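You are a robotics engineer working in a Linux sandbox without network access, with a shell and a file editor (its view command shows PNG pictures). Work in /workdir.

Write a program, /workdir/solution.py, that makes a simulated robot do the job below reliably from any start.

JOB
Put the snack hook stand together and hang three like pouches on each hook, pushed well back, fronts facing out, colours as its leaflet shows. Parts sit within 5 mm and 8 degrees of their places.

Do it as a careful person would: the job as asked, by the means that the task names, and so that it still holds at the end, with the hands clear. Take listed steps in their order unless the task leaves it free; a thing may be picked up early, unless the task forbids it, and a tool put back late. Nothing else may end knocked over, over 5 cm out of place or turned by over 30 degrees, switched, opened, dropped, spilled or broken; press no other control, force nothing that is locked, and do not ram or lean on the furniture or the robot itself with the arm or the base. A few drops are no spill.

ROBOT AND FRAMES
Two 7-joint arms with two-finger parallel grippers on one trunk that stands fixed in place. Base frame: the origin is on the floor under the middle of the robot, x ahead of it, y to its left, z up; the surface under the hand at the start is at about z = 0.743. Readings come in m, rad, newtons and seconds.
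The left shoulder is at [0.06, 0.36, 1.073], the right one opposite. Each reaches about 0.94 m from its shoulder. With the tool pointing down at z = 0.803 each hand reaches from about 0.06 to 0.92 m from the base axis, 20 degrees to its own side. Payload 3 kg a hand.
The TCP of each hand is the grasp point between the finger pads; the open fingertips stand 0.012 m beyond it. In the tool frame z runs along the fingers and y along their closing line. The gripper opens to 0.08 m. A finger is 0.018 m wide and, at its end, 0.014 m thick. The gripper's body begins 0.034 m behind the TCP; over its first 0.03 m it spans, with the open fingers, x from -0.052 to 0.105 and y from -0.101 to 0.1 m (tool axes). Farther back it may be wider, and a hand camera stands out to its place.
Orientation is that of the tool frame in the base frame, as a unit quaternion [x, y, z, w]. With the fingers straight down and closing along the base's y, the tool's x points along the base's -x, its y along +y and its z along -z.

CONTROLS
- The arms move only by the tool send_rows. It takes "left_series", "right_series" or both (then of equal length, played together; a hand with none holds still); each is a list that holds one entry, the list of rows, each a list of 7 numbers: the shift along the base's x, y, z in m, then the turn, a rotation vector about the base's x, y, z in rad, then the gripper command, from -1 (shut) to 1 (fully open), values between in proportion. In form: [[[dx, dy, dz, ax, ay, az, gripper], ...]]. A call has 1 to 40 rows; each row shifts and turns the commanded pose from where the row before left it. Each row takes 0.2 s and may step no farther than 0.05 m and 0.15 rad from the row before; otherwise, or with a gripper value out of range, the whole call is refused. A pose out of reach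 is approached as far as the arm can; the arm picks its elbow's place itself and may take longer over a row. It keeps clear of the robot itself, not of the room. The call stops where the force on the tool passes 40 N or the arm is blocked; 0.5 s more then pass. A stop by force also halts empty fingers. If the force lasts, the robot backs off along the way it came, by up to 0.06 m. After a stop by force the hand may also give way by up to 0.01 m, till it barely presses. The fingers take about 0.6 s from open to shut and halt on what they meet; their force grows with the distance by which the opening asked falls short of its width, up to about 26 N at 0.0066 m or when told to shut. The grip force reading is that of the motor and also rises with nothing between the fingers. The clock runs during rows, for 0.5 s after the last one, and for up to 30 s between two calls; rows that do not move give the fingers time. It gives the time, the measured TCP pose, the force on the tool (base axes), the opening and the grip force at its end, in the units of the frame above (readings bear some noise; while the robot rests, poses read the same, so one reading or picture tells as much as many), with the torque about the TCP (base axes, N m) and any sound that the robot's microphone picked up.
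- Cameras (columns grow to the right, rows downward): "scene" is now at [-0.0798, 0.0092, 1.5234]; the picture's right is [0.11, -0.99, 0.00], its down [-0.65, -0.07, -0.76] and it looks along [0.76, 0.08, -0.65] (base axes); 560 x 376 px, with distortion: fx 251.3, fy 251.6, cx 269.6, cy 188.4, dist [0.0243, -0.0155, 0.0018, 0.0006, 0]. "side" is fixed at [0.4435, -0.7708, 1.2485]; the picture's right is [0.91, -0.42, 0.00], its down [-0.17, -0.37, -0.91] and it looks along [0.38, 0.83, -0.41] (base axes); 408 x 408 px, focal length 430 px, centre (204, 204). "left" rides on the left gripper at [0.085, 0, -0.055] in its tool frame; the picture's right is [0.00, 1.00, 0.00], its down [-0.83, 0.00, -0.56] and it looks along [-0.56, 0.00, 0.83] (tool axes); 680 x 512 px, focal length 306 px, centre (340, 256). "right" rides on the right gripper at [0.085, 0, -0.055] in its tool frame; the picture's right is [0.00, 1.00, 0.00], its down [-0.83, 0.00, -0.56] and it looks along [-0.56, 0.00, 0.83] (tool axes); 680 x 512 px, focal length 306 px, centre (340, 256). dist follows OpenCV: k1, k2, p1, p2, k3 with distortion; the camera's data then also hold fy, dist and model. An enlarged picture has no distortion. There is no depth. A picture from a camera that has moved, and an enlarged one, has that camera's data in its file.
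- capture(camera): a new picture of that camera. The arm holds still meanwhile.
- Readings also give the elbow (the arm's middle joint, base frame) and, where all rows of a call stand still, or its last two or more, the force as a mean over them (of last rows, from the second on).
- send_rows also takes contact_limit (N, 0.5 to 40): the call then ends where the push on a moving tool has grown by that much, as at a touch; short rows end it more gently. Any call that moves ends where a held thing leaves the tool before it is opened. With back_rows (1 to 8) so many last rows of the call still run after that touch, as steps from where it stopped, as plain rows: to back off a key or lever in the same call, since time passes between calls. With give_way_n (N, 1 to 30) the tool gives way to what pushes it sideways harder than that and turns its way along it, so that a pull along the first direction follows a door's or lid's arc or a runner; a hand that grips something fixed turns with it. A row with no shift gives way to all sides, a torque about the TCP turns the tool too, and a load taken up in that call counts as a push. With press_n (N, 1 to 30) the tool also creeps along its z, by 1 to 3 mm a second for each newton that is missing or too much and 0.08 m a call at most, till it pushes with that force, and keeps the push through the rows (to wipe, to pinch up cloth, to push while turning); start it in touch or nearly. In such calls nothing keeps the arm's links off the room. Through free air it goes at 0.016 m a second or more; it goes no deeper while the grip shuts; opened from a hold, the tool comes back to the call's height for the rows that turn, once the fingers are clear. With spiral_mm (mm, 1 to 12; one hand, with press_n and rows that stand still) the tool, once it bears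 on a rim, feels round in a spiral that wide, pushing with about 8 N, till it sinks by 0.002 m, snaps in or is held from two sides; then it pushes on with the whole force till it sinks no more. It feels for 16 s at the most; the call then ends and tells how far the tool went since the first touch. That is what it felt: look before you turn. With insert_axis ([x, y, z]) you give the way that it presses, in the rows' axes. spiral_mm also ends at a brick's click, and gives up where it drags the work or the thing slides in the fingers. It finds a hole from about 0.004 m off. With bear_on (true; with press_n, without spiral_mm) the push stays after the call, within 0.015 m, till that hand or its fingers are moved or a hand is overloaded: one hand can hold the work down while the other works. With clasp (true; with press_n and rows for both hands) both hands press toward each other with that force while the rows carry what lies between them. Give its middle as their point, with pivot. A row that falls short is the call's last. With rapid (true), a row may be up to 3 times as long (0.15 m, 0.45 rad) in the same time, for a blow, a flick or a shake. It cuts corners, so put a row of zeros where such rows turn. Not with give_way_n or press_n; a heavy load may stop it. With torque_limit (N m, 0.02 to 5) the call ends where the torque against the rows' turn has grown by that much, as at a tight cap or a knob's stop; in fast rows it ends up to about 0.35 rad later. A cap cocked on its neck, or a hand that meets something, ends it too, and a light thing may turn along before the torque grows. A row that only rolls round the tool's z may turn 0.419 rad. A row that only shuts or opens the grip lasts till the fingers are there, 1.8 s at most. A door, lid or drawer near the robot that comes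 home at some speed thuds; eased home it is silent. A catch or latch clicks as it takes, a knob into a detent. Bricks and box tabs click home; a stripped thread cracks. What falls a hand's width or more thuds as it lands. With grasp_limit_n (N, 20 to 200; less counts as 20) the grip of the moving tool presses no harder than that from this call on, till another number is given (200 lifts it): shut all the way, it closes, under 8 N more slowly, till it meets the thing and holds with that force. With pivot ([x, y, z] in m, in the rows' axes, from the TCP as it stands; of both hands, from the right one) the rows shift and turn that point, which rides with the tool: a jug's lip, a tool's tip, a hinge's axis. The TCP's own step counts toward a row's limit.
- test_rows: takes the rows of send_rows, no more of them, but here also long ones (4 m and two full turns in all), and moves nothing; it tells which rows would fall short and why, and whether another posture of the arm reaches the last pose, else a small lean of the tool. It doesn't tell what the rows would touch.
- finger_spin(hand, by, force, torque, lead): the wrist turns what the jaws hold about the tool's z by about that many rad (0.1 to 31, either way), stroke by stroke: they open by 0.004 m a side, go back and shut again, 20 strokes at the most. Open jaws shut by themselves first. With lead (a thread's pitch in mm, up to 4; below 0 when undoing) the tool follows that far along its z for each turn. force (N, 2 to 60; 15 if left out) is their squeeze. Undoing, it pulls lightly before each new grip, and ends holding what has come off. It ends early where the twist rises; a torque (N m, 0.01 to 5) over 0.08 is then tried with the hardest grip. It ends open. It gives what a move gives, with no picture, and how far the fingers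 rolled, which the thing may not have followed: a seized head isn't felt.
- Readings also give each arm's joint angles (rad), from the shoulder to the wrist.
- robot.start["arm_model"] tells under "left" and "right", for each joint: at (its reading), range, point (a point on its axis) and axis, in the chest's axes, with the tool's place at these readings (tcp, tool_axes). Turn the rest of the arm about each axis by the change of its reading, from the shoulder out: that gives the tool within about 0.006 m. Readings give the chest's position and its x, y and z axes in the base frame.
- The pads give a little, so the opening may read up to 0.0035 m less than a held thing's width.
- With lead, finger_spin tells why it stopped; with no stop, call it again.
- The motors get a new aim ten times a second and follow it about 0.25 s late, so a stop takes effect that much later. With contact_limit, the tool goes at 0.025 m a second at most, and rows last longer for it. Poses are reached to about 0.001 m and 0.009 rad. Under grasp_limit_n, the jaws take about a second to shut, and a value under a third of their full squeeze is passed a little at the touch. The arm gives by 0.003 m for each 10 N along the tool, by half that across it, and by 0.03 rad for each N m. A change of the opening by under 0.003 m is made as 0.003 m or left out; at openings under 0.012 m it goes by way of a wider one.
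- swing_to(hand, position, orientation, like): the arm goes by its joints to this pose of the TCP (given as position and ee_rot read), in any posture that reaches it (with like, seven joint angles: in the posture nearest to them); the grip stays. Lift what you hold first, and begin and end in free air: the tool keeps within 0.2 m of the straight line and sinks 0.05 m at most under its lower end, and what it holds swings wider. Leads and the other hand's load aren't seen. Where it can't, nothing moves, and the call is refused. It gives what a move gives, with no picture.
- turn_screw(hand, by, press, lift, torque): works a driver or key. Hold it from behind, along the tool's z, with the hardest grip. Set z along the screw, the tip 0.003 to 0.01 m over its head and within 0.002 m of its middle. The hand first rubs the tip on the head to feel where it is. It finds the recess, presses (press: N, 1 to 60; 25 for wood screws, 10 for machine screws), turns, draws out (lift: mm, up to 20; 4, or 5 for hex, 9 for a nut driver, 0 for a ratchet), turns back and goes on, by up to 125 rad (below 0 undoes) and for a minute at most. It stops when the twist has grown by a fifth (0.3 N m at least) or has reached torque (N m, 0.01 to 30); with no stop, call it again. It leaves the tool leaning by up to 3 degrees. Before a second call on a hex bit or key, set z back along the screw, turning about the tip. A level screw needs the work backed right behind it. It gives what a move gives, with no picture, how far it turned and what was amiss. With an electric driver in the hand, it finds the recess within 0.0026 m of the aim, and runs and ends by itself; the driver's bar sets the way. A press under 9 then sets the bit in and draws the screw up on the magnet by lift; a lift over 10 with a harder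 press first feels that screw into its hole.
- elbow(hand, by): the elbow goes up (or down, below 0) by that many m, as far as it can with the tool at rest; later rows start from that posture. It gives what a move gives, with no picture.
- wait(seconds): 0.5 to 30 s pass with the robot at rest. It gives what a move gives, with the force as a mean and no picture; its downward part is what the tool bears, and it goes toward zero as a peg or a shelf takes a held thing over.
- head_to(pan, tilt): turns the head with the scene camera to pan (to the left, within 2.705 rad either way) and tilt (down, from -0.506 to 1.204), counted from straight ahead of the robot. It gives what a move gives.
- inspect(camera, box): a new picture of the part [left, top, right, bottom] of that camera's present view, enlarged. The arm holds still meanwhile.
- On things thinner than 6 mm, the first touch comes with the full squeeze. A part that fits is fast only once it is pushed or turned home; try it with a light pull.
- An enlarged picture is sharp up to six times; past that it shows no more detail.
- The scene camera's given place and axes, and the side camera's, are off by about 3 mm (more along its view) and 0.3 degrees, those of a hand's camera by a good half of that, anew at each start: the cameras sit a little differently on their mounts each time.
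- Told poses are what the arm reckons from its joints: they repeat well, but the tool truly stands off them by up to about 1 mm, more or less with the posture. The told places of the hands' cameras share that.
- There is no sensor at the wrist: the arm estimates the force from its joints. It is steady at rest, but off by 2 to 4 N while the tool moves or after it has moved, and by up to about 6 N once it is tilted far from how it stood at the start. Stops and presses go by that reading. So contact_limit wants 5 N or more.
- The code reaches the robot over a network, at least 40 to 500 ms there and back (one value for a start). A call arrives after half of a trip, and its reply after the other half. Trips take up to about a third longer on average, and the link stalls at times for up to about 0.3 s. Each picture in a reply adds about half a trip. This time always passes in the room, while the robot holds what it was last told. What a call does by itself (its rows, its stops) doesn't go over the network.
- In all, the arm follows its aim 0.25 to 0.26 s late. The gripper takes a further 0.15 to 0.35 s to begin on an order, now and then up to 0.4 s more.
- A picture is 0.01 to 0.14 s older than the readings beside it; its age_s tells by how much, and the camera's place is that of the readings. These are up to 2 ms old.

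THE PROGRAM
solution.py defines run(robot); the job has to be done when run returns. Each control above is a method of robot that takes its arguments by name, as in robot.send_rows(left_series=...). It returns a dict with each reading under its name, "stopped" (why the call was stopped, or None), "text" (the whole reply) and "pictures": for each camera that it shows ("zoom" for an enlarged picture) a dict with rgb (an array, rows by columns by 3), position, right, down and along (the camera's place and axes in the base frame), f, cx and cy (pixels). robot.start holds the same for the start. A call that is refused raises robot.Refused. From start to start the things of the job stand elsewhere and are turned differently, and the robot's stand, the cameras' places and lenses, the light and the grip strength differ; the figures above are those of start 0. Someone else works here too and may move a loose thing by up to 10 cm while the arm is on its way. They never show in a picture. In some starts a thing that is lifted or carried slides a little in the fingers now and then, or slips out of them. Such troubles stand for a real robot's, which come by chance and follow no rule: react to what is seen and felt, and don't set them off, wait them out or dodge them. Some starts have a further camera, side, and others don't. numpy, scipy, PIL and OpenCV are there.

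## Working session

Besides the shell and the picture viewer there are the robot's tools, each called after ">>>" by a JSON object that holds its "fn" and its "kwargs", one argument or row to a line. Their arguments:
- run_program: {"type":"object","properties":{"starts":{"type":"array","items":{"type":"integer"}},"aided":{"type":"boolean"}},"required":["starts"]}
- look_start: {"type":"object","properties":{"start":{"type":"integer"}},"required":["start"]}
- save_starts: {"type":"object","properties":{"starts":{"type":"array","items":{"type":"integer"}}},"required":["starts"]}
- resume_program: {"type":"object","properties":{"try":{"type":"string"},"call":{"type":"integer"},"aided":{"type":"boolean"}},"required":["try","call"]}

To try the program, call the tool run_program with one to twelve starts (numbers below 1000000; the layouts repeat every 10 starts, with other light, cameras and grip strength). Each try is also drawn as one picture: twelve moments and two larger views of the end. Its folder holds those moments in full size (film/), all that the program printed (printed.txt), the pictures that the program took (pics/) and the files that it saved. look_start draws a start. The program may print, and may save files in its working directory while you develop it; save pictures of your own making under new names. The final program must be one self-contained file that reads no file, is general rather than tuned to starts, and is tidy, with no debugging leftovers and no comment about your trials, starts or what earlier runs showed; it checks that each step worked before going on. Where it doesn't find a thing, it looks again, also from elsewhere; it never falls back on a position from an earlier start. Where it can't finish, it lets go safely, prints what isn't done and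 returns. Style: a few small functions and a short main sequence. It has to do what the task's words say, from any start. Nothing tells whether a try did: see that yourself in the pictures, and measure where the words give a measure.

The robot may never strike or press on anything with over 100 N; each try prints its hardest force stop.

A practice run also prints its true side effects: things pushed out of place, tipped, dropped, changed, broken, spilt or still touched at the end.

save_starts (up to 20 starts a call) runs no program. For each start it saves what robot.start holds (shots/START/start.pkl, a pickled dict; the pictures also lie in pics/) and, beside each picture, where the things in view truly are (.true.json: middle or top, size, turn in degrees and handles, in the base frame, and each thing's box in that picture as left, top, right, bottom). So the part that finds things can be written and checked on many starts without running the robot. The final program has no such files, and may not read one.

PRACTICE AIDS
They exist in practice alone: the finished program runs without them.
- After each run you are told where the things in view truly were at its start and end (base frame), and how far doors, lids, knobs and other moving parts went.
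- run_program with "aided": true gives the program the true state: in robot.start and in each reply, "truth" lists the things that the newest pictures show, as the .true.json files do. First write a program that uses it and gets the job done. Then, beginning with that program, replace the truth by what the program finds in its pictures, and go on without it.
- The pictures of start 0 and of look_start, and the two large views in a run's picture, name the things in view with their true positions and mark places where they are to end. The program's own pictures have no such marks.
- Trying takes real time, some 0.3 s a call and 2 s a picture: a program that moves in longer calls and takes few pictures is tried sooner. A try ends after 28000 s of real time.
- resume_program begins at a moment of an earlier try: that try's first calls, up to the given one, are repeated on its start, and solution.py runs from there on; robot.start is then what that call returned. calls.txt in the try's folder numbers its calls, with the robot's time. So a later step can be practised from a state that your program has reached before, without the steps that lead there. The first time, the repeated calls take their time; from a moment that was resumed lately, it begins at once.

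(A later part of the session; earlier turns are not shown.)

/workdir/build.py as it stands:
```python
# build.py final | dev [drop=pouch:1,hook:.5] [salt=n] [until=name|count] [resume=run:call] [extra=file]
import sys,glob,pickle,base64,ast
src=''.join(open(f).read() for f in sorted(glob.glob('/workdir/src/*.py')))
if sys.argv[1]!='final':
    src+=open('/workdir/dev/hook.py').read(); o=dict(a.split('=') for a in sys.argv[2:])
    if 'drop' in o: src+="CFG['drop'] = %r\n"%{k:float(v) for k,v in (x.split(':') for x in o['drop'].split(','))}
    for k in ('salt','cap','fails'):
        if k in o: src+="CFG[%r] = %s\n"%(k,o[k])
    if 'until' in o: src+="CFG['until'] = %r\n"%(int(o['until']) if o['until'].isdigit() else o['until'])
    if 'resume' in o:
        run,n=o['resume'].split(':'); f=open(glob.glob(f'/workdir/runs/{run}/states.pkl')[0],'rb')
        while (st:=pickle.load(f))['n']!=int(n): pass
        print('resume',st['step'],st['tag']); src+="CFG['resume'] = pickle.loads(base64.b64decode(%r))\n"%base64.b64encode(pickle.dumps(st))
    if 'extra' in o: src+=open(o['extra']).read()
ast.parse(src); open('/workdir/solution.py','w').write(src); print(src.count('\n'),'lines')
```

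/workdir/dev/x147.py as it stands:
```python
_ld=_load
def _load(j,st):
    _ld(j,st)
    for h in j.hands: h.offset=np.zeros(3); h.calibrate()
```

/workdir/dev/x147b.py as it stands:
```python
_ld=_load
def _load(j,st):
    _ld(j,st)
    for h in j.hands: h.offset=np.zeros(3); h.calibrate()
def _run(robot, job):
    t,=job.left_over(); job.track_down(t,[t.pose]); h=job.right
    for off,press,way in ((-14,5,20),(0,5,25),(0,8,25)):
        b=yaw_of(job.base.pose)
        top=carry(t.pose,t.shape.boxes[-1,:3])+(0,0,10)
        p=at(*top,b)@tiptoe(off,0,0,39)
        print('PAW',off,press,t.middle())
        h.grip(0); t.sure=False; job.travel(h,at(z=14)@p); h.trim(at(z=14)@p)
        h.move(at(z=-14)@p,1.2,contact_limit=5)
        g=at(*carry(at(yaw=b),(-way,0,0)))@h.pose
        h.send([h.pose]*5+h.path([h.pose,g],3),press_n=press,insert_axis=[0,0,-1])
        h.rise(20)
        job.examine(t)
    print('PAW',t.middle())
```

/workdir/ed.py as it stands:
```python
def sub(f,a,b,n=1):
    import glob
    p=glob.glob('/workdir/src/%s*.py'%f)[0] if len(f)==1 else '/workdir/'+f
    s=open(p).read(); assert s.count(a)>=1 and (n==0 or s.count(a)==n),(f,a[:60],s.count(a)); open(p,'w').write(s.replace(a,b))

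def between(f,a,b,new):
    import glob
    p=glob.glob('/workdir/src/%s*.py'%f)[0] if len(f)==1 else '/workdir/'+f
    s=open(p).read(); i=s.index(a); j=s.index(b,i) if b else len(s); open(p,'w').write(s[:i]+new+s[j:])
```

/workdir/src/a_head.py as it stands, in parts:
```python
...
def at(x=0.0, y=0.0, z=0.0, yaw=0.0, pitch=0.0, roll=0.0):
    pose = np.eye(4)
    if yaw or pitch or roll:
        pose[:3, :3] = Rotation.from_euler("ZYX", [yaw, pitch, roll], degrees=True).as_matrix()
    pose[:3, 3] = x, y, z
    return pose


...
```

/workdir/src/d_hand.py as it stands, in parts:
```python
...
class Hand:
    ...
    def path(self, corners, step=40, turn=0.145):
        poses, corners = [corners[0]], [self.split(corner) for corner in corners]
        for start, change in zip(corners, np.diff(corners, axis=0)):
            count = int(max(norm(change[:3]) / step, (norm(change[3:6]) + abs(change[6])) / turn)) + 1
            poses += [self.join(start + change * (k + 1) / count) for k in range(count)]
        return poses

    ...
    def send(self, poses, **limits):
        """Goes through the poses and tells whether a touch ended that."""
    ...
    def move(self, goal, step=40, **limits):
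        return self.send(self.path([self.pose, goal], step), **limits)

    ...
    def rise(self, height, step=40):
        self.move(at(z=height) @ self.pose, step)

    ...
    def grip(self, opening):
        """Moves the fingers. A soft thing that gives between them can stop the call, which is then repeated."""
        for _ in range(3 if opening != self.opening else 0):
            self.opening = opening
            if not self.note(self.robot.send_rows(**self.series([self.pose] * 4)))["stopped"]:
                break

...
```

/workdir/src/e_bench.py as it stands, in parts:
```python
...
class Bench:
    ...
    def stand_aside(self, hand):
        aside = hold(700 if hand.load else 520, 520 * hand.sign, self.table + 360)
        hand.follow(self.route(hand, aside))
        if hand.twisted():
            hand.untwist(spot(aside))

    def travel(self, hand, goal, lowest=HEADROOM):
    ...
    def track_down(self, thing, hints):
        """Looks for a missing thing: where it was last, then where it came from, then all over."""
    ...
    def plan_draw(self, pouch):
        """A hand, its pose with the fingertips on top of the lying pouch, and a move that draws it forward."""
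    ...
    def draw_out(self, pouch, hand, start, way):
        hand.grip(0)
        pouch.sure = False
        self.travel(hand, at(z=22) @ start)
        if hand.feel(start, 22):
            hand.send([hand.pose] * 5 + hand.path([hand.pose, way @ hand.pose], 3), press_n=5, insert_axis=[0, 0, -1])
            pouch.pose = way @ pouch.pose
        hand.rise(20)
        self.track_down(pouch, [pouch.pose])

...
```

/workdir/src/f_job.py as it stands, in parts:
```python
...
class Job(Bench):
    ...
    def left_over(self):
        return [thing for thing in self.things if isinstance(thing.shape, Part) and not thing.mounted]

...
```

```bash
cd /workdir && sed 's/ J\[.*\]//' runs/056_start147/printed.txt | grep -E "draw_out|^Plan|Trouble|Done|done|!!" | cut -c1-150 | head -40
```

```text
Plan #856 STIR green pouch [-43. -58.  11. -46.  90.  18.]
  #857 1549s L fetch/make_ready/draw_out n3 p[ 520.   520.6 1103.1] F[-2.1  0.5 -0.2] w0.0  
  #858 1552s L make_ready/draw_out/travel n12 p[ 655.1    6.4 1027.2] F[-2.  -0.3  0.9] w0.0  
  #859 1555s L make_ready/draw_out/travel n6 p[656.1   8.  796.1] F[-2.7 -1.   0. ] w0.0  
  #860 1556s L make_ready/draw_out/travel n1 p[676.2   7.9 797.1] F[-2.8 -1.6 -0.6] w0.0  
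  #861 1556s L draw_out/feel/trim n1 p[675.    7.4 795.3] F[-1.7 -1.5 -0.5] w0.0  
  #862 1557s L draw_out/feel/trim n1 p[676.1   7.  796.6] F[-2.  -1.8 -0.2] w0.0  
  #863 1558s L draw_out/feel/trim n1 p[675.1   8.1 796.5] F[-1.6 -2.  -0.6] w0.0  
  #864 1562s L make_ready/draw_out/feel n24 p[675.4   7.  782.7] F[-1.4 -1.1 -0.3] w0.0 STOP touch 
  #865 1563s L fetch/make_ready/draw_out n35 p[675.4   8.1 781.9] F[-2.5 -0.9  4.3] w1.0 STOP !!stopped in row 4 (left hand): the force on the tool pa
  #866 1564s L make_ready/draw_out/rise n1 p[674.9   8.1 800.6] F[-2.9 -1.6 -0.5] w0.0  
RANK 8 sightings green pouch 2s 0.80 0.52 0.41 0.25 0.23 at [ 718.6  -36.7  752.6  135.9   89.4 -177.3] errc[ 1.2  0.7 -4.9] tilt 90/91 yaw -46/-46 !!
Plan #882 STIR green pouch [-42. -57.  12. -30.  90.  33.]
  #883 1620s L make_ready/draw_out/travel n12 p[ 657.1    8.6 1026.6] F[-2.9 -1.4 -0.7] w0.0  
  #884 1622s L make_ready/draw_out/travel n6 p[655.5   7.  797. ] F[-3.4 -1.8  0.8] w0.0  
  #885 1623s L make_ready/draw_out/travel n1 p[675.6   7.5 796.6] F[-2.  -0.7  1.6] w0.0  
  #886 1624s L draw_out/feel/trim n1 p[676.    9.  796.4] F[-2.1 -1.2  0.9] w0.0  
  #887 1625s L draw_out/feel/trim n1 p[676.    7.7 796.6] F[-2.2 -1.8  0.9] w0.0  
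  #888 1629s L make_ready/draw_out/feel n24 p[676.1   7.2 783.2] F[-2.3 -1.1  1.1] w0.0 STOP touch 
  #889 1636s L fetch/make_ready/draw_out n35 p[588.8 -16.  773.7] F[-1.7  0.3  3.2] w0.0  
  #890 1637s L make_ready/draw_out/rise n1 p[588.8 -16.3 791.9] F[-1.2 -1.3 -2.1] w0.0  
Plan #909 16s green pouch left w66 from [604. -30.   3.] tilt 89 tool 0 -> [ 620. -150.] yaw -89 tilt 96 tool 5
Plan #941 14s green pouch right w66 from [ 620. -149.    6.] tilt 91 tool 28 -> [ 660. -150.] yaw -59 tilt 0 tool 63
RANK 22 sightings green pouch 2s 0.52 0.51 0.41 0.41 0.03 at [ 632.4 -156.7  841.   134.1    1.6   -1.4] err[   0.7   -0.2   -1.  -179.9    1.6   -1.4
RANK 23 sightings green pouch 2s 0.53 0.51 0.41 0.41 0.04 at [ 632.3 -156.6  841.1  134.1    1.7   -1.5] err[   0.6   -0.2   -0.9 -179.9    1.7   -1.5
Done. 0
```

```bash
cd /workdir && grep "#865" runs/056_start147/printed.txt | cut -c100-420; cat dev/x147.py > dev/x147b.py && cat >> dev/x147b.py <<'E'
def _run(robot, job):
    t,=job.left_over(); job.track_down(t,[t.pose]); rng=np.random.default_rng(0)
    for h in job.hands: job.stand_aside(h)
    h,start,way=job.plan_draw(t); t.sure=False; h.grip(0); job.travel(h,at(z=22)@start)
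    for k in range(36):
        opening=(0,14,0)[k%3]; press=k%3!=2; d=(-1)**k
        p=at(-8*(k%2)+rng.uniform(-8,0),rng.uniform(-6,6))@start
        h.grip(opening); h.move(at(z=16)@p); h.move(at(z=-6)@p,1.2,contact_limit=6)
        print('PAW',opening,press)
        h.send([h.pose]*5+h.path([h.pose,at(-8*d)@h.pose],1),**(dict(press_n=5,insert_axis=[0,0,-1]) if press else dict(contact_limit=39)))
        h.rise(15)
E
python build.py dev resume=053_start147:840 extra=dev/x147b.py
```

```text
8  0.1  1.7 -1.1  0.5  1.7] STOP !!stopped in row 4 (left hand): the force on the tool passed its limit at 40 N (the readings are from after the stop); the commanded pose is now the measured one 
resume pouch 9 green 0 step
1636 lines
```

>>> {"fn": "resume_program", "kwargs": {
  "try": "053_start147",
  "call": 840,
  "aided": true
}}

```text
start 147: the program ran to its end; ended at 1886 s after 188 calls; force stops 1, the hardest at 40 N; side effects: none; picture: runs/057_start147/film.png
truly, at the start (base frame, m): hook stand base middle [0.713, 0.061, 0.761], turned -73.0 degrees; square upright middle [0.71, 0.561, 0.854], turned -83.0 degrees; square upright middle [0.718, 0.502, 0.854], turned -83.0 degrees; cross bar middle [0.926, 0.33, 0.758], turned -92.0 degrees; display hook middle [0.669, 0.372, 0.775], turned -94.0 degrees; pea snack pouch middle [0.716, -0.286, 0.803], turned -91.0 degrees; pea snack pouch middle [0.769, -0.36, 0.803], turned -91.0 degrees; pea snack pouch middle [0.828, -0.216, 0.803], turned -91.0 degrees; display hook middle [0.665, 0.323, 0.775], turned -94.0 degrees; haw sweet pouch middle [0.714, -0.359, 0.803], turned -91.0 degrees; haw sweet pouch middle [0.773, -0.215, 0.803], turned -91.0 degrees; haw sweet pouch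 middle [0.826, -0.289, 0.803], turned -91.0 degrees; display hook middle [0.662, 0.273, 0.775], turned -94.0 degrees; peanut snack pouch middle [0.718, -0.213, 0.803], turned -91.0 degrees; peanut snack pouch middle [0.771, -0.288, 0.803], turned -91.0 degrees; peanut snack pouch middle [0.824, -0.362, 0.803], turned -91.0 degrees
truly, at the end (base frame, m): hook stand base middle [0.713, 0.061, 0.761], turned -73.0 degrees; square upright middle [0.719, 0.204, 0.85], turned -73.0 degrees; square upright middle [0.797, -0.055, 0.85], turned 107.0 degrees; cross bar middle [0.755, 0.074, 0.942], turned 107.0 degrees; display hook middle [0.685, 0.136, 0.936], turned -73.0 degrees; pea snack pouch middle [0.711, 0.144, 0.884], turned -73.0 degrees; pea snack pouch middle [0.694, 0.139, 0.882], turned -73.0 degrees; pea snack pouch middle [0.691, -0.005, 0.758], turned -137.0 degrees; display hook middle [0.708, 0.059, 0.936], turned -73.0 degrees; haw sweet pouch middle [0.734, 0.068, 0.884], turned -73.0 degrees; haw sweet pouch middle [0.717, 0.063, 0.882], turned -73.0 degrees; haw sweet pouch middle [0.699, 0.057, 0.88], turned -73.0 degrees; display hook middle [0.73, -0.017, 0.936], turned -73.0 degrees; peanut snack pouch middle [0.757, -0.009, 0.884], turned -69.0 degrees; peanut snack pouch middle [0.739, -0.013, 0.882], turned -71.0 degrees; peanut snack pouch middle [0.715, -0.019, 0.879], turned -74.0 degrees
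```

```bash
cd /workdir && sed 's/ J\[[^]]*\]//; s/_run_module_as_main.\w*//' runs/057_start147/printed.txt | grep -A1 "^PAW" | grep -v "^--" | paste - - | sort -s -k2,3 | cut -c1-150 | head -40
```

```text
PAW 0 False	  #873 1580s L  n14 p[664.8  12.5 782.2] F[-2.   0.   2.6] w0.0  
PAW 0 False	  #887 1608s L  n14 p[674.    0.7 782.2] F[-3.9 -0.7  2.1] w0.0  
PAW 0 False	  #901 1636s L  n14 p[665.7   7.7 783.4] F[-2.1 -0.8 -0.1] w0.0  
PAW 0 False	  #915 1663s L  n14 p[672.5   8.9 783.1] F[-3.  -2.3  2.8] w0.0  
PAW 0 False	  #929 1691s L  n14 p[664.4   9.5 782.7] F[-3.8 -0.8  3.5] w0.0  
PAW 0 False	  #943 1720s L  n14 p[671.1   4.9 782.4] F[-2.3 -2.1  0.6] w0.0  
PAW 0 False	  #957 1746s L  n14 p[664.    5.  782.1] F[-2.3 -1.2  2.4] w0.0  
PAW 0 False	  #971 1773s L  n14 p[669.2   9.4 783.2] F[-2.2 -1.5  0.1] w0.0  
PAW 0 False	  #985 1802s L  n14 p[666.8   1.7 782.1] F[-1.8 -1.   3. ] w0.0  
PAW 0 False	  #999 1830s L  n14 p[669.3   1.9 782.1] F[-4.3 -1.3  3.1] w0.0  
PAW 0 False	  #1013 1858s L  n14 p[661.8   9.6 782.5] F[-0.9 -0.4  1.9] w0.0  
PAW 0 False	  #1027 1885s L  n14 p[672.5  11.9 782.3] F[-1.2 -1.5  1.6] w0.0  
PAW 0 True	  #863 1560s L  n14 p[665.    4.4 781.3] F[-0.1 -0.2  3.6] w0.0  
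PAW 0 True	  #877 1588s L  n14 p[670.7   9.  780.6] F[-4.7 -1.4  5.7] w0.0  
PAW 0 True	  #891 1616s L  n14 p[666.2   1.2 780.9] F[-0.9 -0.4  5. ] w0.0  
PAW 0 True	  #905 1644s L  n14 p[668.5   5.5 780.8] F[-5.3 -2.1  5.6] w0.0  
PAW 0 True	  #919 1672s L  n14 p[665.7   5.5 781. ] F[ 0.9 -1.3  5.8] w0.0  
PAW 0 True	  #933 1700s L  n14 p[672.8   5.  781. ] F[-3.3 -1.8  5.9] w0.0  
PAW 0 True	  #947 1728s L  n14 p[663.8  12.2 781.2] F[-1.2 -0.3  4.7] w0.0  
PAW 0 True	  #961 1754s L  n14 p[670.9   4.8 780.7] F[-5.3 -1.2  5.6] w0.0  
PAW 0 True	  #975 1782s L  n14 p[660.4  11.  780.8] F[-0.2 -1.7  5.6] w0.0  
PAW 0 True	  #989 1810s L  n14 p[669.7   2.9 781.3] F[-2.7 -1.6  4.8] w0.0  
PAW 0 True	  #1003 1838s L  n14 p[664.2   3.5 781.1] F[ 0.1 -0.2  3.8] w0.0  
PAW 0 True	  #1017 1866s L  n14 p[668.6  11.4 780.8] F[-4.5 -1.3  5.4] w0.0  
PAW 14 True	  #868 1570s L  n14 p[666.6   1.2 780.9] F[-4.2 -1.3  5.3] w14.2  
PAW 14 True	  #882 1598s L  n14 p[664.   13.1 781.3] F[-0.1 -0.9  5.3] w13.9  
PAW 14 True	  #896 1626s L  n14 p[673.    3.1 781.4] F[-3.4 -2.   5. ] w13.9  
PAW 14 True	  #910 1654s L  n14 p[660.3   2.1 780.6] F[ 0.4 -0.6  5. ] w13.9  
PAW 14 True	  #924 1682s L  n14 p[674.5  12.5 781.2] F[-3.3 -2.7  5.6] w13.9  
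PAW 14 True	  #938 1710s L  n14 p[660.2  10.9 781.2] F[-0.1 -1.5  4.9] w13.9  
PAW 14 True	  #952 1736s L  n14 p[666.    5.9 782. ] F[-1.3 -2.2  1.7] w13.9 STOP !!stopped in row 4 (left hand): the force on the tool passed its lim
PAW 14 True	  #966 1764s L  n14 p[662.5  11.2 781.3] F[-1.6  0.   5.1] w13.9  
PAW 14 True	  #980 1792s L  n14 p[672.9   3.6 781.2] F[-3.6 -1.3  6. ] w14.2  
PAW 14 True	  #994 1820s L  n14 p[664.   10.8 781.3] F[ 1.3 -1.6  5.1] w13.9  
PAW 14 True	  #1008 1848s L  n14 p[666.6   7.5 781. ] F[-3.5 -1.8  4.5] w14.2  
PAW 14 True	  #1022 1876s L  n14 p[662.2   2.7 780.9] F[-0.1 -1.3  4.4] w13.9  
```

```bash
cd /workdir && python - <<'E'
from ed import *
sub('e','hand.send([hand.pose] * 5 + hand.path(','hand.send(hand.path(')
E
python build.py dev drop=pouch:.3 cap=3200 fails=4; cat rep2.sh
```

```text
1623 lines
#!/bin/bash
grep -E '!!|^Trouble|^Not|^Done|^Plan|^Failed|^Traceback|Error|^==|RANK.*examine' runs/$1/printed.txt | grep -vE "REACH|survey base|RANK.* search |^FIT|^RANK.*track_down|^RANK.*sightings" | sed -E 's/  */ /g; s/\[ /[/g; s/\(the readings are.*//; s/; the commanded pose.*//; s/ F\[.*INJECTED.*/ INJ/; s/ F\[.*STOP !!stopped in row [0-9]* \([a-z]* hand\)//; s/(examine [a-z ]*) [0-9]*s ([0-9.]*) [-0-9. ]* at/\1 \2/; s/([0-9])\.[0-9]?([] ])/\1\2/g; s/Trouble with [^:]*:/T:/' | grep -v "slipped out" | uniq | cut -c1-${2:-140}
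```

>>> {"fn": "run_program", "kwargs": {
  "starts": [150,152,153,155,157,159],
  "aided": true
}}

```text
start 150: the program ran to its end; ended at 1407 s after 743 calls; force stops 0; side effects: none; picture: runs/058_start150/film.png
truly, at the start (base frame, m): hook stand base middle [0.741, 0.129, 0.75], turned -91.0 degrees; square upright middle [0.65, 0.613, 0.843], turned -79.0 degrees; square upright middle [0.662, 0.554, 0.843], turned -79.0 degrees; cross bar middle [0.913, 0.341, 0.747], turned -104.0 degrees; display hook middle [0.67, 0.424, 0.764], turned -57.0 degrees; pea snack pouch middle [0.733, -0.219, 0.792], turned -81.0 degrees; pea snack pouch middle [0.798, -0.284, 0.792], turned -81.0 degrees; pea snack pouch middle [0.831, -0.131, 0.792], turned -81.0 degrees; display hook middle [0.697, 0.382, 0.764], turned -57.0 degrees; haw sweet pouch middle [0.743, -0.292, 0.792], turned -81.0 degrees; haw sweet pouch middle [0.776, -0.139, 0.792], turned -81.0 degrees; haw sweet pouch middle [0.841, -0.203, 0.792], turned -81.0 degrees; display hook middle [0.725, 0.34, 0.764], turned -57.0 degrees; peanut snack pouch middle [0.722, -0.147, 0.792], turned -81.0 degrees; peanut snack pouch middle [0.787, -0.211, 0.792], turned -81.0 degrees; peanut snack pouch middle [0.852, -0.276, 0.792], turned -81.0 degrees
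truly, at the end (base frame, m): hook stand base middle [0.739, 0.086, 0.75], turned -90.0 degrees; square upright middle [0.786, 0.22, 0.839], turned -90.0 degrees; square upright middle [0.785, -0.05, 0.839], turned -90.0 degrees; cross bar middle [0.783, 0.085, 0.931], turned 90.0 degrees; display hook middle [0.733, 0.165, 0.925], turned -90.0 degrees; pea snack pouch middle [0.763, 0.167, 0.874], turned -90.0 degrees; pea snack pouch middle [0.746, 0.167, 0.872], turned -90.0 degrees; pea snack pouch middle [0.725, 0.166, 0.869], turned -90.0 degrees; display hook middle [0.733, 0.085, 0.925], turned -90.0 degrees; haw sweet pouch middle [0.763, 0.087, 0.873], turned -90.0 degrees; haw sweet pouch middle [0.746, 0.086, 0.872], turned -90.0 degrees; haw sweet pouch middle [0.725, 0.085, 0.869], turned -90.0 degrees; display hook middle [0.733, 0.006, 0.925], turned -90.0 degrees; peanut snack pouch middle [0.762, 0.007, 0.873], turned -91.0 degrees; peanut snack pouch middle [0.745, 0.007, 0.872], turned -91.0 degrees; peanut snack pouch middle [0.725, 0.008, 0.869], turned -90.0 degrees

start 152: the program ran to its end; ended at 1315 s after 813 calls; force stops 0; side effects: none; picture: runs/058_start152/film.png
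truly, at the start (base frame, m): hook stand base middle [0.719, 0.016, 0.755], turned -89.0 degrees; square upright middle [0.813, 0.467, 0.848], turned -110.0 degrees; square upright middle [0.792, 0.41, 0.848], turned -110.0 degrees; cross bar middle [0.918, 0.356, 0.752], turned -84.0 degrees; display hook middle [0.751, 0.322, 0.769], turned -100.0 degrees; pea snack pouch middle [0.769, -0.284, 0.797], turned -115.0 degrees; pea snack pouch middle [0.787, -0.374, 0.797], turned -115.0 degrees; pea snack pouch middle [0.899, -0.265, 0.797], turned -115.0 degrees; display hook middle [0.743, 0.273, 0.769], turned -100.0 degrees; haw sweet pouch middle [0.738, -0.35, 0.797], turned -115.0 degrees; haw sweet pouch middle [0.849, -0.241, 0.797], turned -115.0 degrees; haw sweet pouch middle [0.868, -0.331, 0.797], turned -115.0 degrees; display hook middle [0.735, 0.224, 0.769], turned -100.0 degrees; peanut snack pouch middle [0.799, -0.218, 0.797], turned -115.0 degrees; peanut snack pouch middle [0.818, -0.307, 0.797], turned -115.0 degrees; peanut snack pouch middle [0.837, -0.397, 0.797], turned -115.0 degrees
truly, at the end (base frame, m): hook stand base middle [0.719, 0.016, 0.755], turned -89.0 degrees; square upright middle [0.765, 0.151, 0.844], turned -89.0 degrees; square upright middle [0.768, -0.118, 0.844], turned -89.0 degrees; cross bar middle [0.764, 0.016, 0.936], turned 91.0 degrees; display hook middle [0.713, 0.096, 0.93], turned -89.0 degrees; pea snack pouch middle [0.743, 0.097, 0.879], turned -89.0 degrees; pea snack pouch middle [0.726, 0.099, 0.877], turned -90.0 degrees; pea snack pouch middle [0.704, 0.097, 0.874], turned -89.0 degrees; display hook middle [0.714, 0.015, 0.93], turned -89.0 degrees; haw sweet pouch middle [0.746, 0.018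, 0.879], turned -90.0 degrees; haw sweet pouch middle [0.728, 0.017, 0.877], turned -89.0 degrees; haw sweet pouch middle [0.706, 0.017, 0.874], turned -89.0 degrees; display hook middle [0.715, -0.065, 0.93], turned -89.0 degrees; peanut snack pouch middle [0.75, -0.062, 0.879], turned -90.0 degrees; peanut snack pouch middle [0.728, -0.063, 0.877], turned -91.0 degrees; peanut snack pouch middle [0.707, -0.064, 0.874], turned -89.0 degrees

start 153: the program ran to its end; ended at 2362 s after 1145 calls; force stops 0; side effects: none; picture: runs/058_start153/film.png
truly, at the start (base frame, m): hook stand base middle [0.815, 0.141, 0.764], turned -82.0 degrees; square upright middle [0.657, 0.585, 0.857], turned -111.0 degrees; square upright middle [0.636, 0.53, 0.857], turned -111.0 degrees; cross bar middle [0.947, 0.402, 0.761], turned -101.0 degrees; display hook middle [0.579, 0.415, 0.779], turned -72.0 degrees; pea snack pouch middle [0.694, -0.189, 0.806], turned -73.0 degrees; pea snack pouch middle [0.768, -0.243, 0.806], turned -73.0 degrees; pea snack pouch middle [0.779, -0.087, 0.806], turned -73.0 degrees; display hook middle [0.594, 0.368, 0.779], turned -72.0 degrees; haw sweet pouch middle [0.715, -0.259, 0.806], turned -73.0 degrees; haw sweet pouch middle [0.726, -0.103, 0.806], turned -73.0 degrees; haw sweet pouch middle [0.8, -0.157, 0.806], turned -73.0 degrees; display hook middle [0.61, 0.32, 0.779], turned -72.0 degrees; peanut snack pouch middle [0.673, -0.119, 0.806], turned -73.0 degrees; peanut snack pouch middle [0.747, -0.173, 0.806], turned -73.0 degrees; peanut snack pouch middle [0.82, -0.227, 0.806], turned -73.0 degrees
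truly, at the end (base frame, m): hook stand base middle [0.676, 0.17, 0.764], turned -78.0 degrees; square upright middle [0.695, 0.312, 0.854], turned -78.0 degrees; square upright middle [0.749, 0.047, 0.854], turned -78.0 degrees; cross bar middle [0.719, 0.179, 0.946], turned -78.0 degrees; display hook middle [0.671, 0.169, 0.94], turned -78.0 degrees; pea snack pouch middle [0.683, 0.255, 0.888], turned -78.0 degrees; pea snack pouch middle [0.666, 0.25, 0.886], turned -79.0 degrees; pea snack pouch middle [0.648, 0.246, 0.884], turned -79.0 degrees; display hook middle [0.654, 0.247, 0.94], turned -78.0 degrees; haw sweet pouch middle [0.7, 0.177, 0.888], turned -78.0 degrees; haw sweet pouch middle [0.683, 0.173, 0.887], turned -79.0 degrees; haw sweet pouch middle [0.662, 0.167, 0.884], turned -78.0 degrees; display hook middle [0.687, 0.091, 0.94], turned -78.0 degrees; peanut snack pouch middle [0.716, 0.099, 0.889], turned -78.0 degrees; peanut snack pouch middle [0.699, 0.094, 0.887], turned -79.0 degrees; peanut snack pouch middle [0.68, 0.09, 0.884], turned -78.0 degrees

start 155: the program ran to its end; ended at 1571 s after 850 calls; force stops 0; side effects: none; picture: runs/058_start155/film.png
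truly, at the start (base frame, m): hook stand base middle [0.751, 0.128, 0.75], turned -84.0 degrees; square upright middle [0.538, 0.449, 0.843], turned -72.0 degrees; square upright middle [0.556, 0.392, 0.843], turned -72.0 degrees; cross bar middle [0.876, 0.328, 0.747], turned -70.0 degrees; display hook middle [0.697, 0.418, 0.765], turned -70.0 degrees; pea snack pouch middle [0.69, -0.236, 0.792], turned -84.0 degrees; pea snack pouch middle [0.752, -0.304, 0.792], turned -84.0 degrees; pea snack pouch middle [0.793, -0.153, 0.792], turned -84.0 degrees; display hook middle [0.714, 0.371, 0.765], turned -70.0 degrees; haw sweet pouch middle [0.697, -0.309, 0.792], turned -84.0 degrees; haw sweet pouch middle [0.738, -0.158, 0.792], turned -84.0 degrees; haw sweet pouch middle [0.8, -0.226, 0.792], turned -84.0 degrees; display hook middle [0.731, 0.324, 0.765], turned -70.0 degrees; peanut snack pouch middle [0.684, -0.163, 0.792], turned -84.0 degrees; peanut snack pouch middle [0.745, -0.231, 0.792], turned -84.0 degrees; peanut snack pouch middle [0.806, -0.299, 0.792], turned -84.0 degrees
truly, at the end (base frame, m): hook stand base middle [0.74, 0.103, 0.75], turned -86.0 degrees; square upright middle [0.778, 0.241, 0.84], turned -86.0 degrees; square upright middle [0.797, -0.028, 0.84], turned -86.0 degrees; cross bar middle [0.784, 0.106, 0.932], turned -86.0 degrees; display hook middle [0.729, 0.182, 0.926], turned -86.0 degrees; pea snack pouch middle [0.761, 0.185, 0.875], turned -86.0 degrees; pea snack pouch middle [0.743, 0.183, 0.873], turned -86.0 degrees; pea snack pouch middle [0.722, 0.182, 0.87], turned -86.0 degrees; display hook middle [0.735, 0.102, 0.926], turned -86.0 degrees; haw sweet pouch middle [0.766, 0.104, 0.875], turned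 -86.0 degrees; haw sweet pouch middle [0.748, 0.103, 0.873], turned -86.0 degrees; haw sweet pouch middle [0.728, 0.101, 0.87], turned -86.0 degrees; display hook middle [0.74, 0.023, 0.926], turned -86.0 degrees; peanut snack pouch middle [0.771, 0.025, 0.875], turned -86.0 degrees; peanut snack pouch middle [0.753, 0.024, 0.872], turned -86.0 degrees; peanut snack pouch middle [0.732, 0.023, 0.87], turned -86.0 degrees

start 157: the program ran to its end; ended at 2410 s after 1182 calls; force stops 0; side effects: none; picture: runs/058_start157/film.png
truly, at the start (base frame, m): hook stand base middle [0.713, 0.061, 0.752], turned -73.0 degrees; square upright middle [0.71, 0.561, 0.845], turned -83.0 degrees; square upright middle [0.718, 0.502, 0.845], turned -83.0 degrees; cross bar middle [0.926, 0.33, 0.749], turned -92.0 degrees; display hook middle [0.669, 0.372, 0.766], turned -94.0 degrees; pea snack pouch middle [0.716, -0.286, 0.794], turned -91.0 degrees; pea snack pouch middle [0.769, -0.36, 0.794], turned -91.0 degrees; pea snack pouch middle [0.828, -0.216, 0.794], turned -91.0 degrees; display hook middle [0.665, 0.323, 0.766], turned -94.0 degrees; haw sweet pouch middle [0.714, -0.359, 0.794], turned -91.0 degrees; haw sweet pouch middle [0.773, -0.215, 0.794], turned -91.0 degrees; haw sweet pouch middle [0.826, -0.289, 0.794], turned -91.0 degrees; display hook middle [0.662, 0.273, 0.766], turned -94.0 degrees; peanut snack pouch middle [0.718, -0.213, 0.794], turned -91.0 degrees; peanut snack pouch middle [0.771, -0.288, 0.794], turned -91.0 degrees; peanut snack pouch middle [0.824, -0.362, 0.794], turned -91.0 degrees
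truly, at the end (base frame, m): hook stand base middle [0.713, 0.061, 0.752], turned -73.0 degrees; square upright middle [0.719, 0.204, 0.841], turned -73.0 degrees; square upright middle [0.797, -0.055, 0.841], turned -73.0 degrees; cross bar middle [0.755, 0.073, 0.933], turned 107.0 degrees; display hook middle [0.685, 0.136, 0.928], turned -73.0 degrees; pea snack pouch middle [0.712, 0.145, 0.876], turned -73.0 degrees; pea snack pouch middle [-0.026, -0.183, 0.054], turned -91.0 degrees; pea snack pouch middle [0.695, 0.141, 0.874], turned -74.0 degrees; display hook middle [0.708, 0.059, 0.927], turned -73.0 degrees; haw sweet pouch middle [0.735, 0.069, 0.876], turned -73.0 degrees; haw sweet pouch middle [0.717, 0.064, 0.874], turned -73.0 degrees; haw sweet pouch middle [0.699, 0.057, 0.871], turned -74.0 degrees; display hook middle [0.73, -0.017, 0.927], turned -73.0 degrees; peanut snack pouch middle [0.758, -0.009, 0.876], turned -73.0 degrees; peanut snack pouch middle [0.741, -0.013, 0.874], turned -73.0 degrees; peanut snack pouch middle [0.721, -0.02, 0.871], turned -74.0 degrees

start 159: the program ran to its end; ended at 1474 s after 894 calls; force stops 0; side effects: none; picture: runs/058_start159/film.png
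truly, at the start (base frame, m): hook stand base middle [0.781, 0.002, 0.768], turned -98.0 degrees; square upright middle [0.688, 0.448, 0.861], turned -99.0 degrees; square upright middle [0.679, 0.388, 0.861], turned -99.0 degrees; cross bar middle [0.909, 0.331, 0.765], turned -99.0 degrees; display hook middle [0.756, 0.319, 0.783], turned -87.0 degrees; pea snack pouch middle [0.768, -0.332, 0.81], turned -113.0 degrees; pea snack pouch middle [0.788, -0.421, 0.81], turned -114.0 degrees; pea snack pouch middle [0.898, -0.309, 0.81], turned -113.0 degrees; display hook middle [0.758, 0.269, 0.783], turned -87.0 degrees; haw sweet pouch middle [0.738, -0.398, 0.81], turned -113.0 degrees; haw sweet pouch middle [0.847, -0.287, 0.81], turned -113.0 degrees; haw sweet pouch middle [0.868, -0.376, 0.81], turned -113.0 degrees; display hook middle [0.76, 0.219, 0.783], turned -87.0 degrees; peanut snack pouch middle [0.797, -0.265, 0.81], turned -113.0 degrees; peanut snack pouch middle [0.818, -0.354, 0.81], turned -113.0 degrees; peanut snack pouch middle [0.839, -0.443, 0.81], turned -114.0 degrees
truly, at the end (base frame, m): hook stand base middle [0.724, 0.037, 0.768], turned -94.0 degrees; square upright middle [0.781, 0.168, 0.858], turned -94.0 degrees; square upright middle [0.762, -0.101, 0.858], turned -94.0 degrees; cross bar middle [0.768, 0.033, 0.95], turned -94.0 degrees; display hook middle [0.724, 0.116, 0.944], turned -94.0 degrees; pea snack pouch middle [0.754, 0.116, 0.892], turned -93.0 degrees; pea snack pouch middle [0.736, 0.114, 0.89], turned -94.0 degrees; pea snack pouch middle [0.715, 0.115, 0.888], turned -93.0 degrees; display hook middle [0.719, 0.037, 0.944], turned -94.0 degrees; haw sweet pouch middle [0.748, 0.035, 0.892],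 turned -94.0 degrees; haw sweet pouch middle [0.731, 0.035, 0.89], turned -94.0 degrees; haw sweet pouch middle [0.71, 0.035, 0.888], turned -94.0 degrees; display hook middle [0.713, -0.044, 0.944], turned -94.0 degrees; peanut snack pouch middle [0.742, -0.046, 0.892], turned -94.0 degrees; peanut snack pouch middle [0.725, -0.045, 0.89], turned -94.0 degrees; peanut snack pouch middle [0.704, -0.044, 0.888], turned -94.0 degrees
```

```bash
cd /workdir; for s in 150 152 153 155 157 159; do echo "$s inj $(grep -c INJECTED runs/058_start$s/printed.txt) slips $(grep -c 'slipped out' runs/058_start$s/printed.txt) draws $(grep -c 'draw_out/rise' runs/058_start$s/printed.txt) $(tail -1 runs/058_start$s/printed.txt | cut -c1-60)"; done; ./rep2.sh 058_start157 130 | grep -v "^== [a-oq-z]" | head -50; python build.py final
```

```text
150 inj 1 slips 1 draws 0                                                             
152 inj 3 slips 5 draws 0                                                             
153 inj 2 slips 5 draws 0                                                             
155 inj 2 slips 2 draws 1                                                             
157 inj 3 slips 5 draws 0                                                             
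159 inj 3 slips 3 draws 0                                                             
Plan #66 9s cross bar left w35 from [925 329 12] tilt 0 tool 26 -> [580 450] yaw 0 tilt 0 tool 26
 #80 131s L shift/put_down/travel n8 p[580 449 812]: the held thing left the tool
== pouch 1 red 0 #231 363s
== pouch 2 green 0 #274 424s
== pouch 3 yellow 0 #313 474s
== pouch 4 green 0 #349 525s
 #364 550s R attempt/hang_pouch/thread n10 p[638 -35 939] INJ
Plan #387 STIR green pouch [-92 -196 31 3 1 88]
Plan #410 14s green pouch right w66 from [618 -174 8] tilt 95 tool 33 -> [620 -150] yaw -89 tilt 0 tool 62
 #448 763s R hang_pouch/fetch/travel n17 p[612 -156 904]: the held thing left the tool
T: the green pouch was not found
Failed pouch 4 green 0
== pouch 5 yellow 0 #617 1208s
== pouch 6 red 0 #656 1267s
 #680 1297s R attempt/hang_pouch/thread n4 p[670 25 926] INJ
== pouch 7 yellow 0 #712 1375s
 #729 1400s R attempt/hang_pouch/thread n5 p[651 -83 928] INJ
== pouch 8 red 0 #789 1510s
== pouch 9 green 0 #829 1560s
== pouch 4 green 1 #867 1608s
T: the green pouch was not found
Failed pouch 4 green 1
Not done: 1
1468 lines
```

```bash
cd /workdir && awk 'length>120' solution.py | wc -l; python -c "import solution"; grep -nE "truth|open\(|pickle|CFG|debug|TODO" solution.py | head; sed -n 1,14p solution.py; cp solution.py old/solution_059_final.py; cp -r src old/src_059
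```

```text
0
"""Builds the snack hook stand and hangs three like pouches on each of its hooks.

Lengths are in mm and angles in degrees. A pose is a 4 x 4 matrix in the base frame.
A thing's own x axis points away from the robot, its y to the left and its z up.
"""
from collections import Counter, namedtuple
from functools import cache, partial
from itertools import islice, product, takewhile

import cv2
import numpy as np
from numpy.linalg import inv, norm
from scipy.optimize import linear_sum_assignment
from scipy.spatial.transform import Rotation
```

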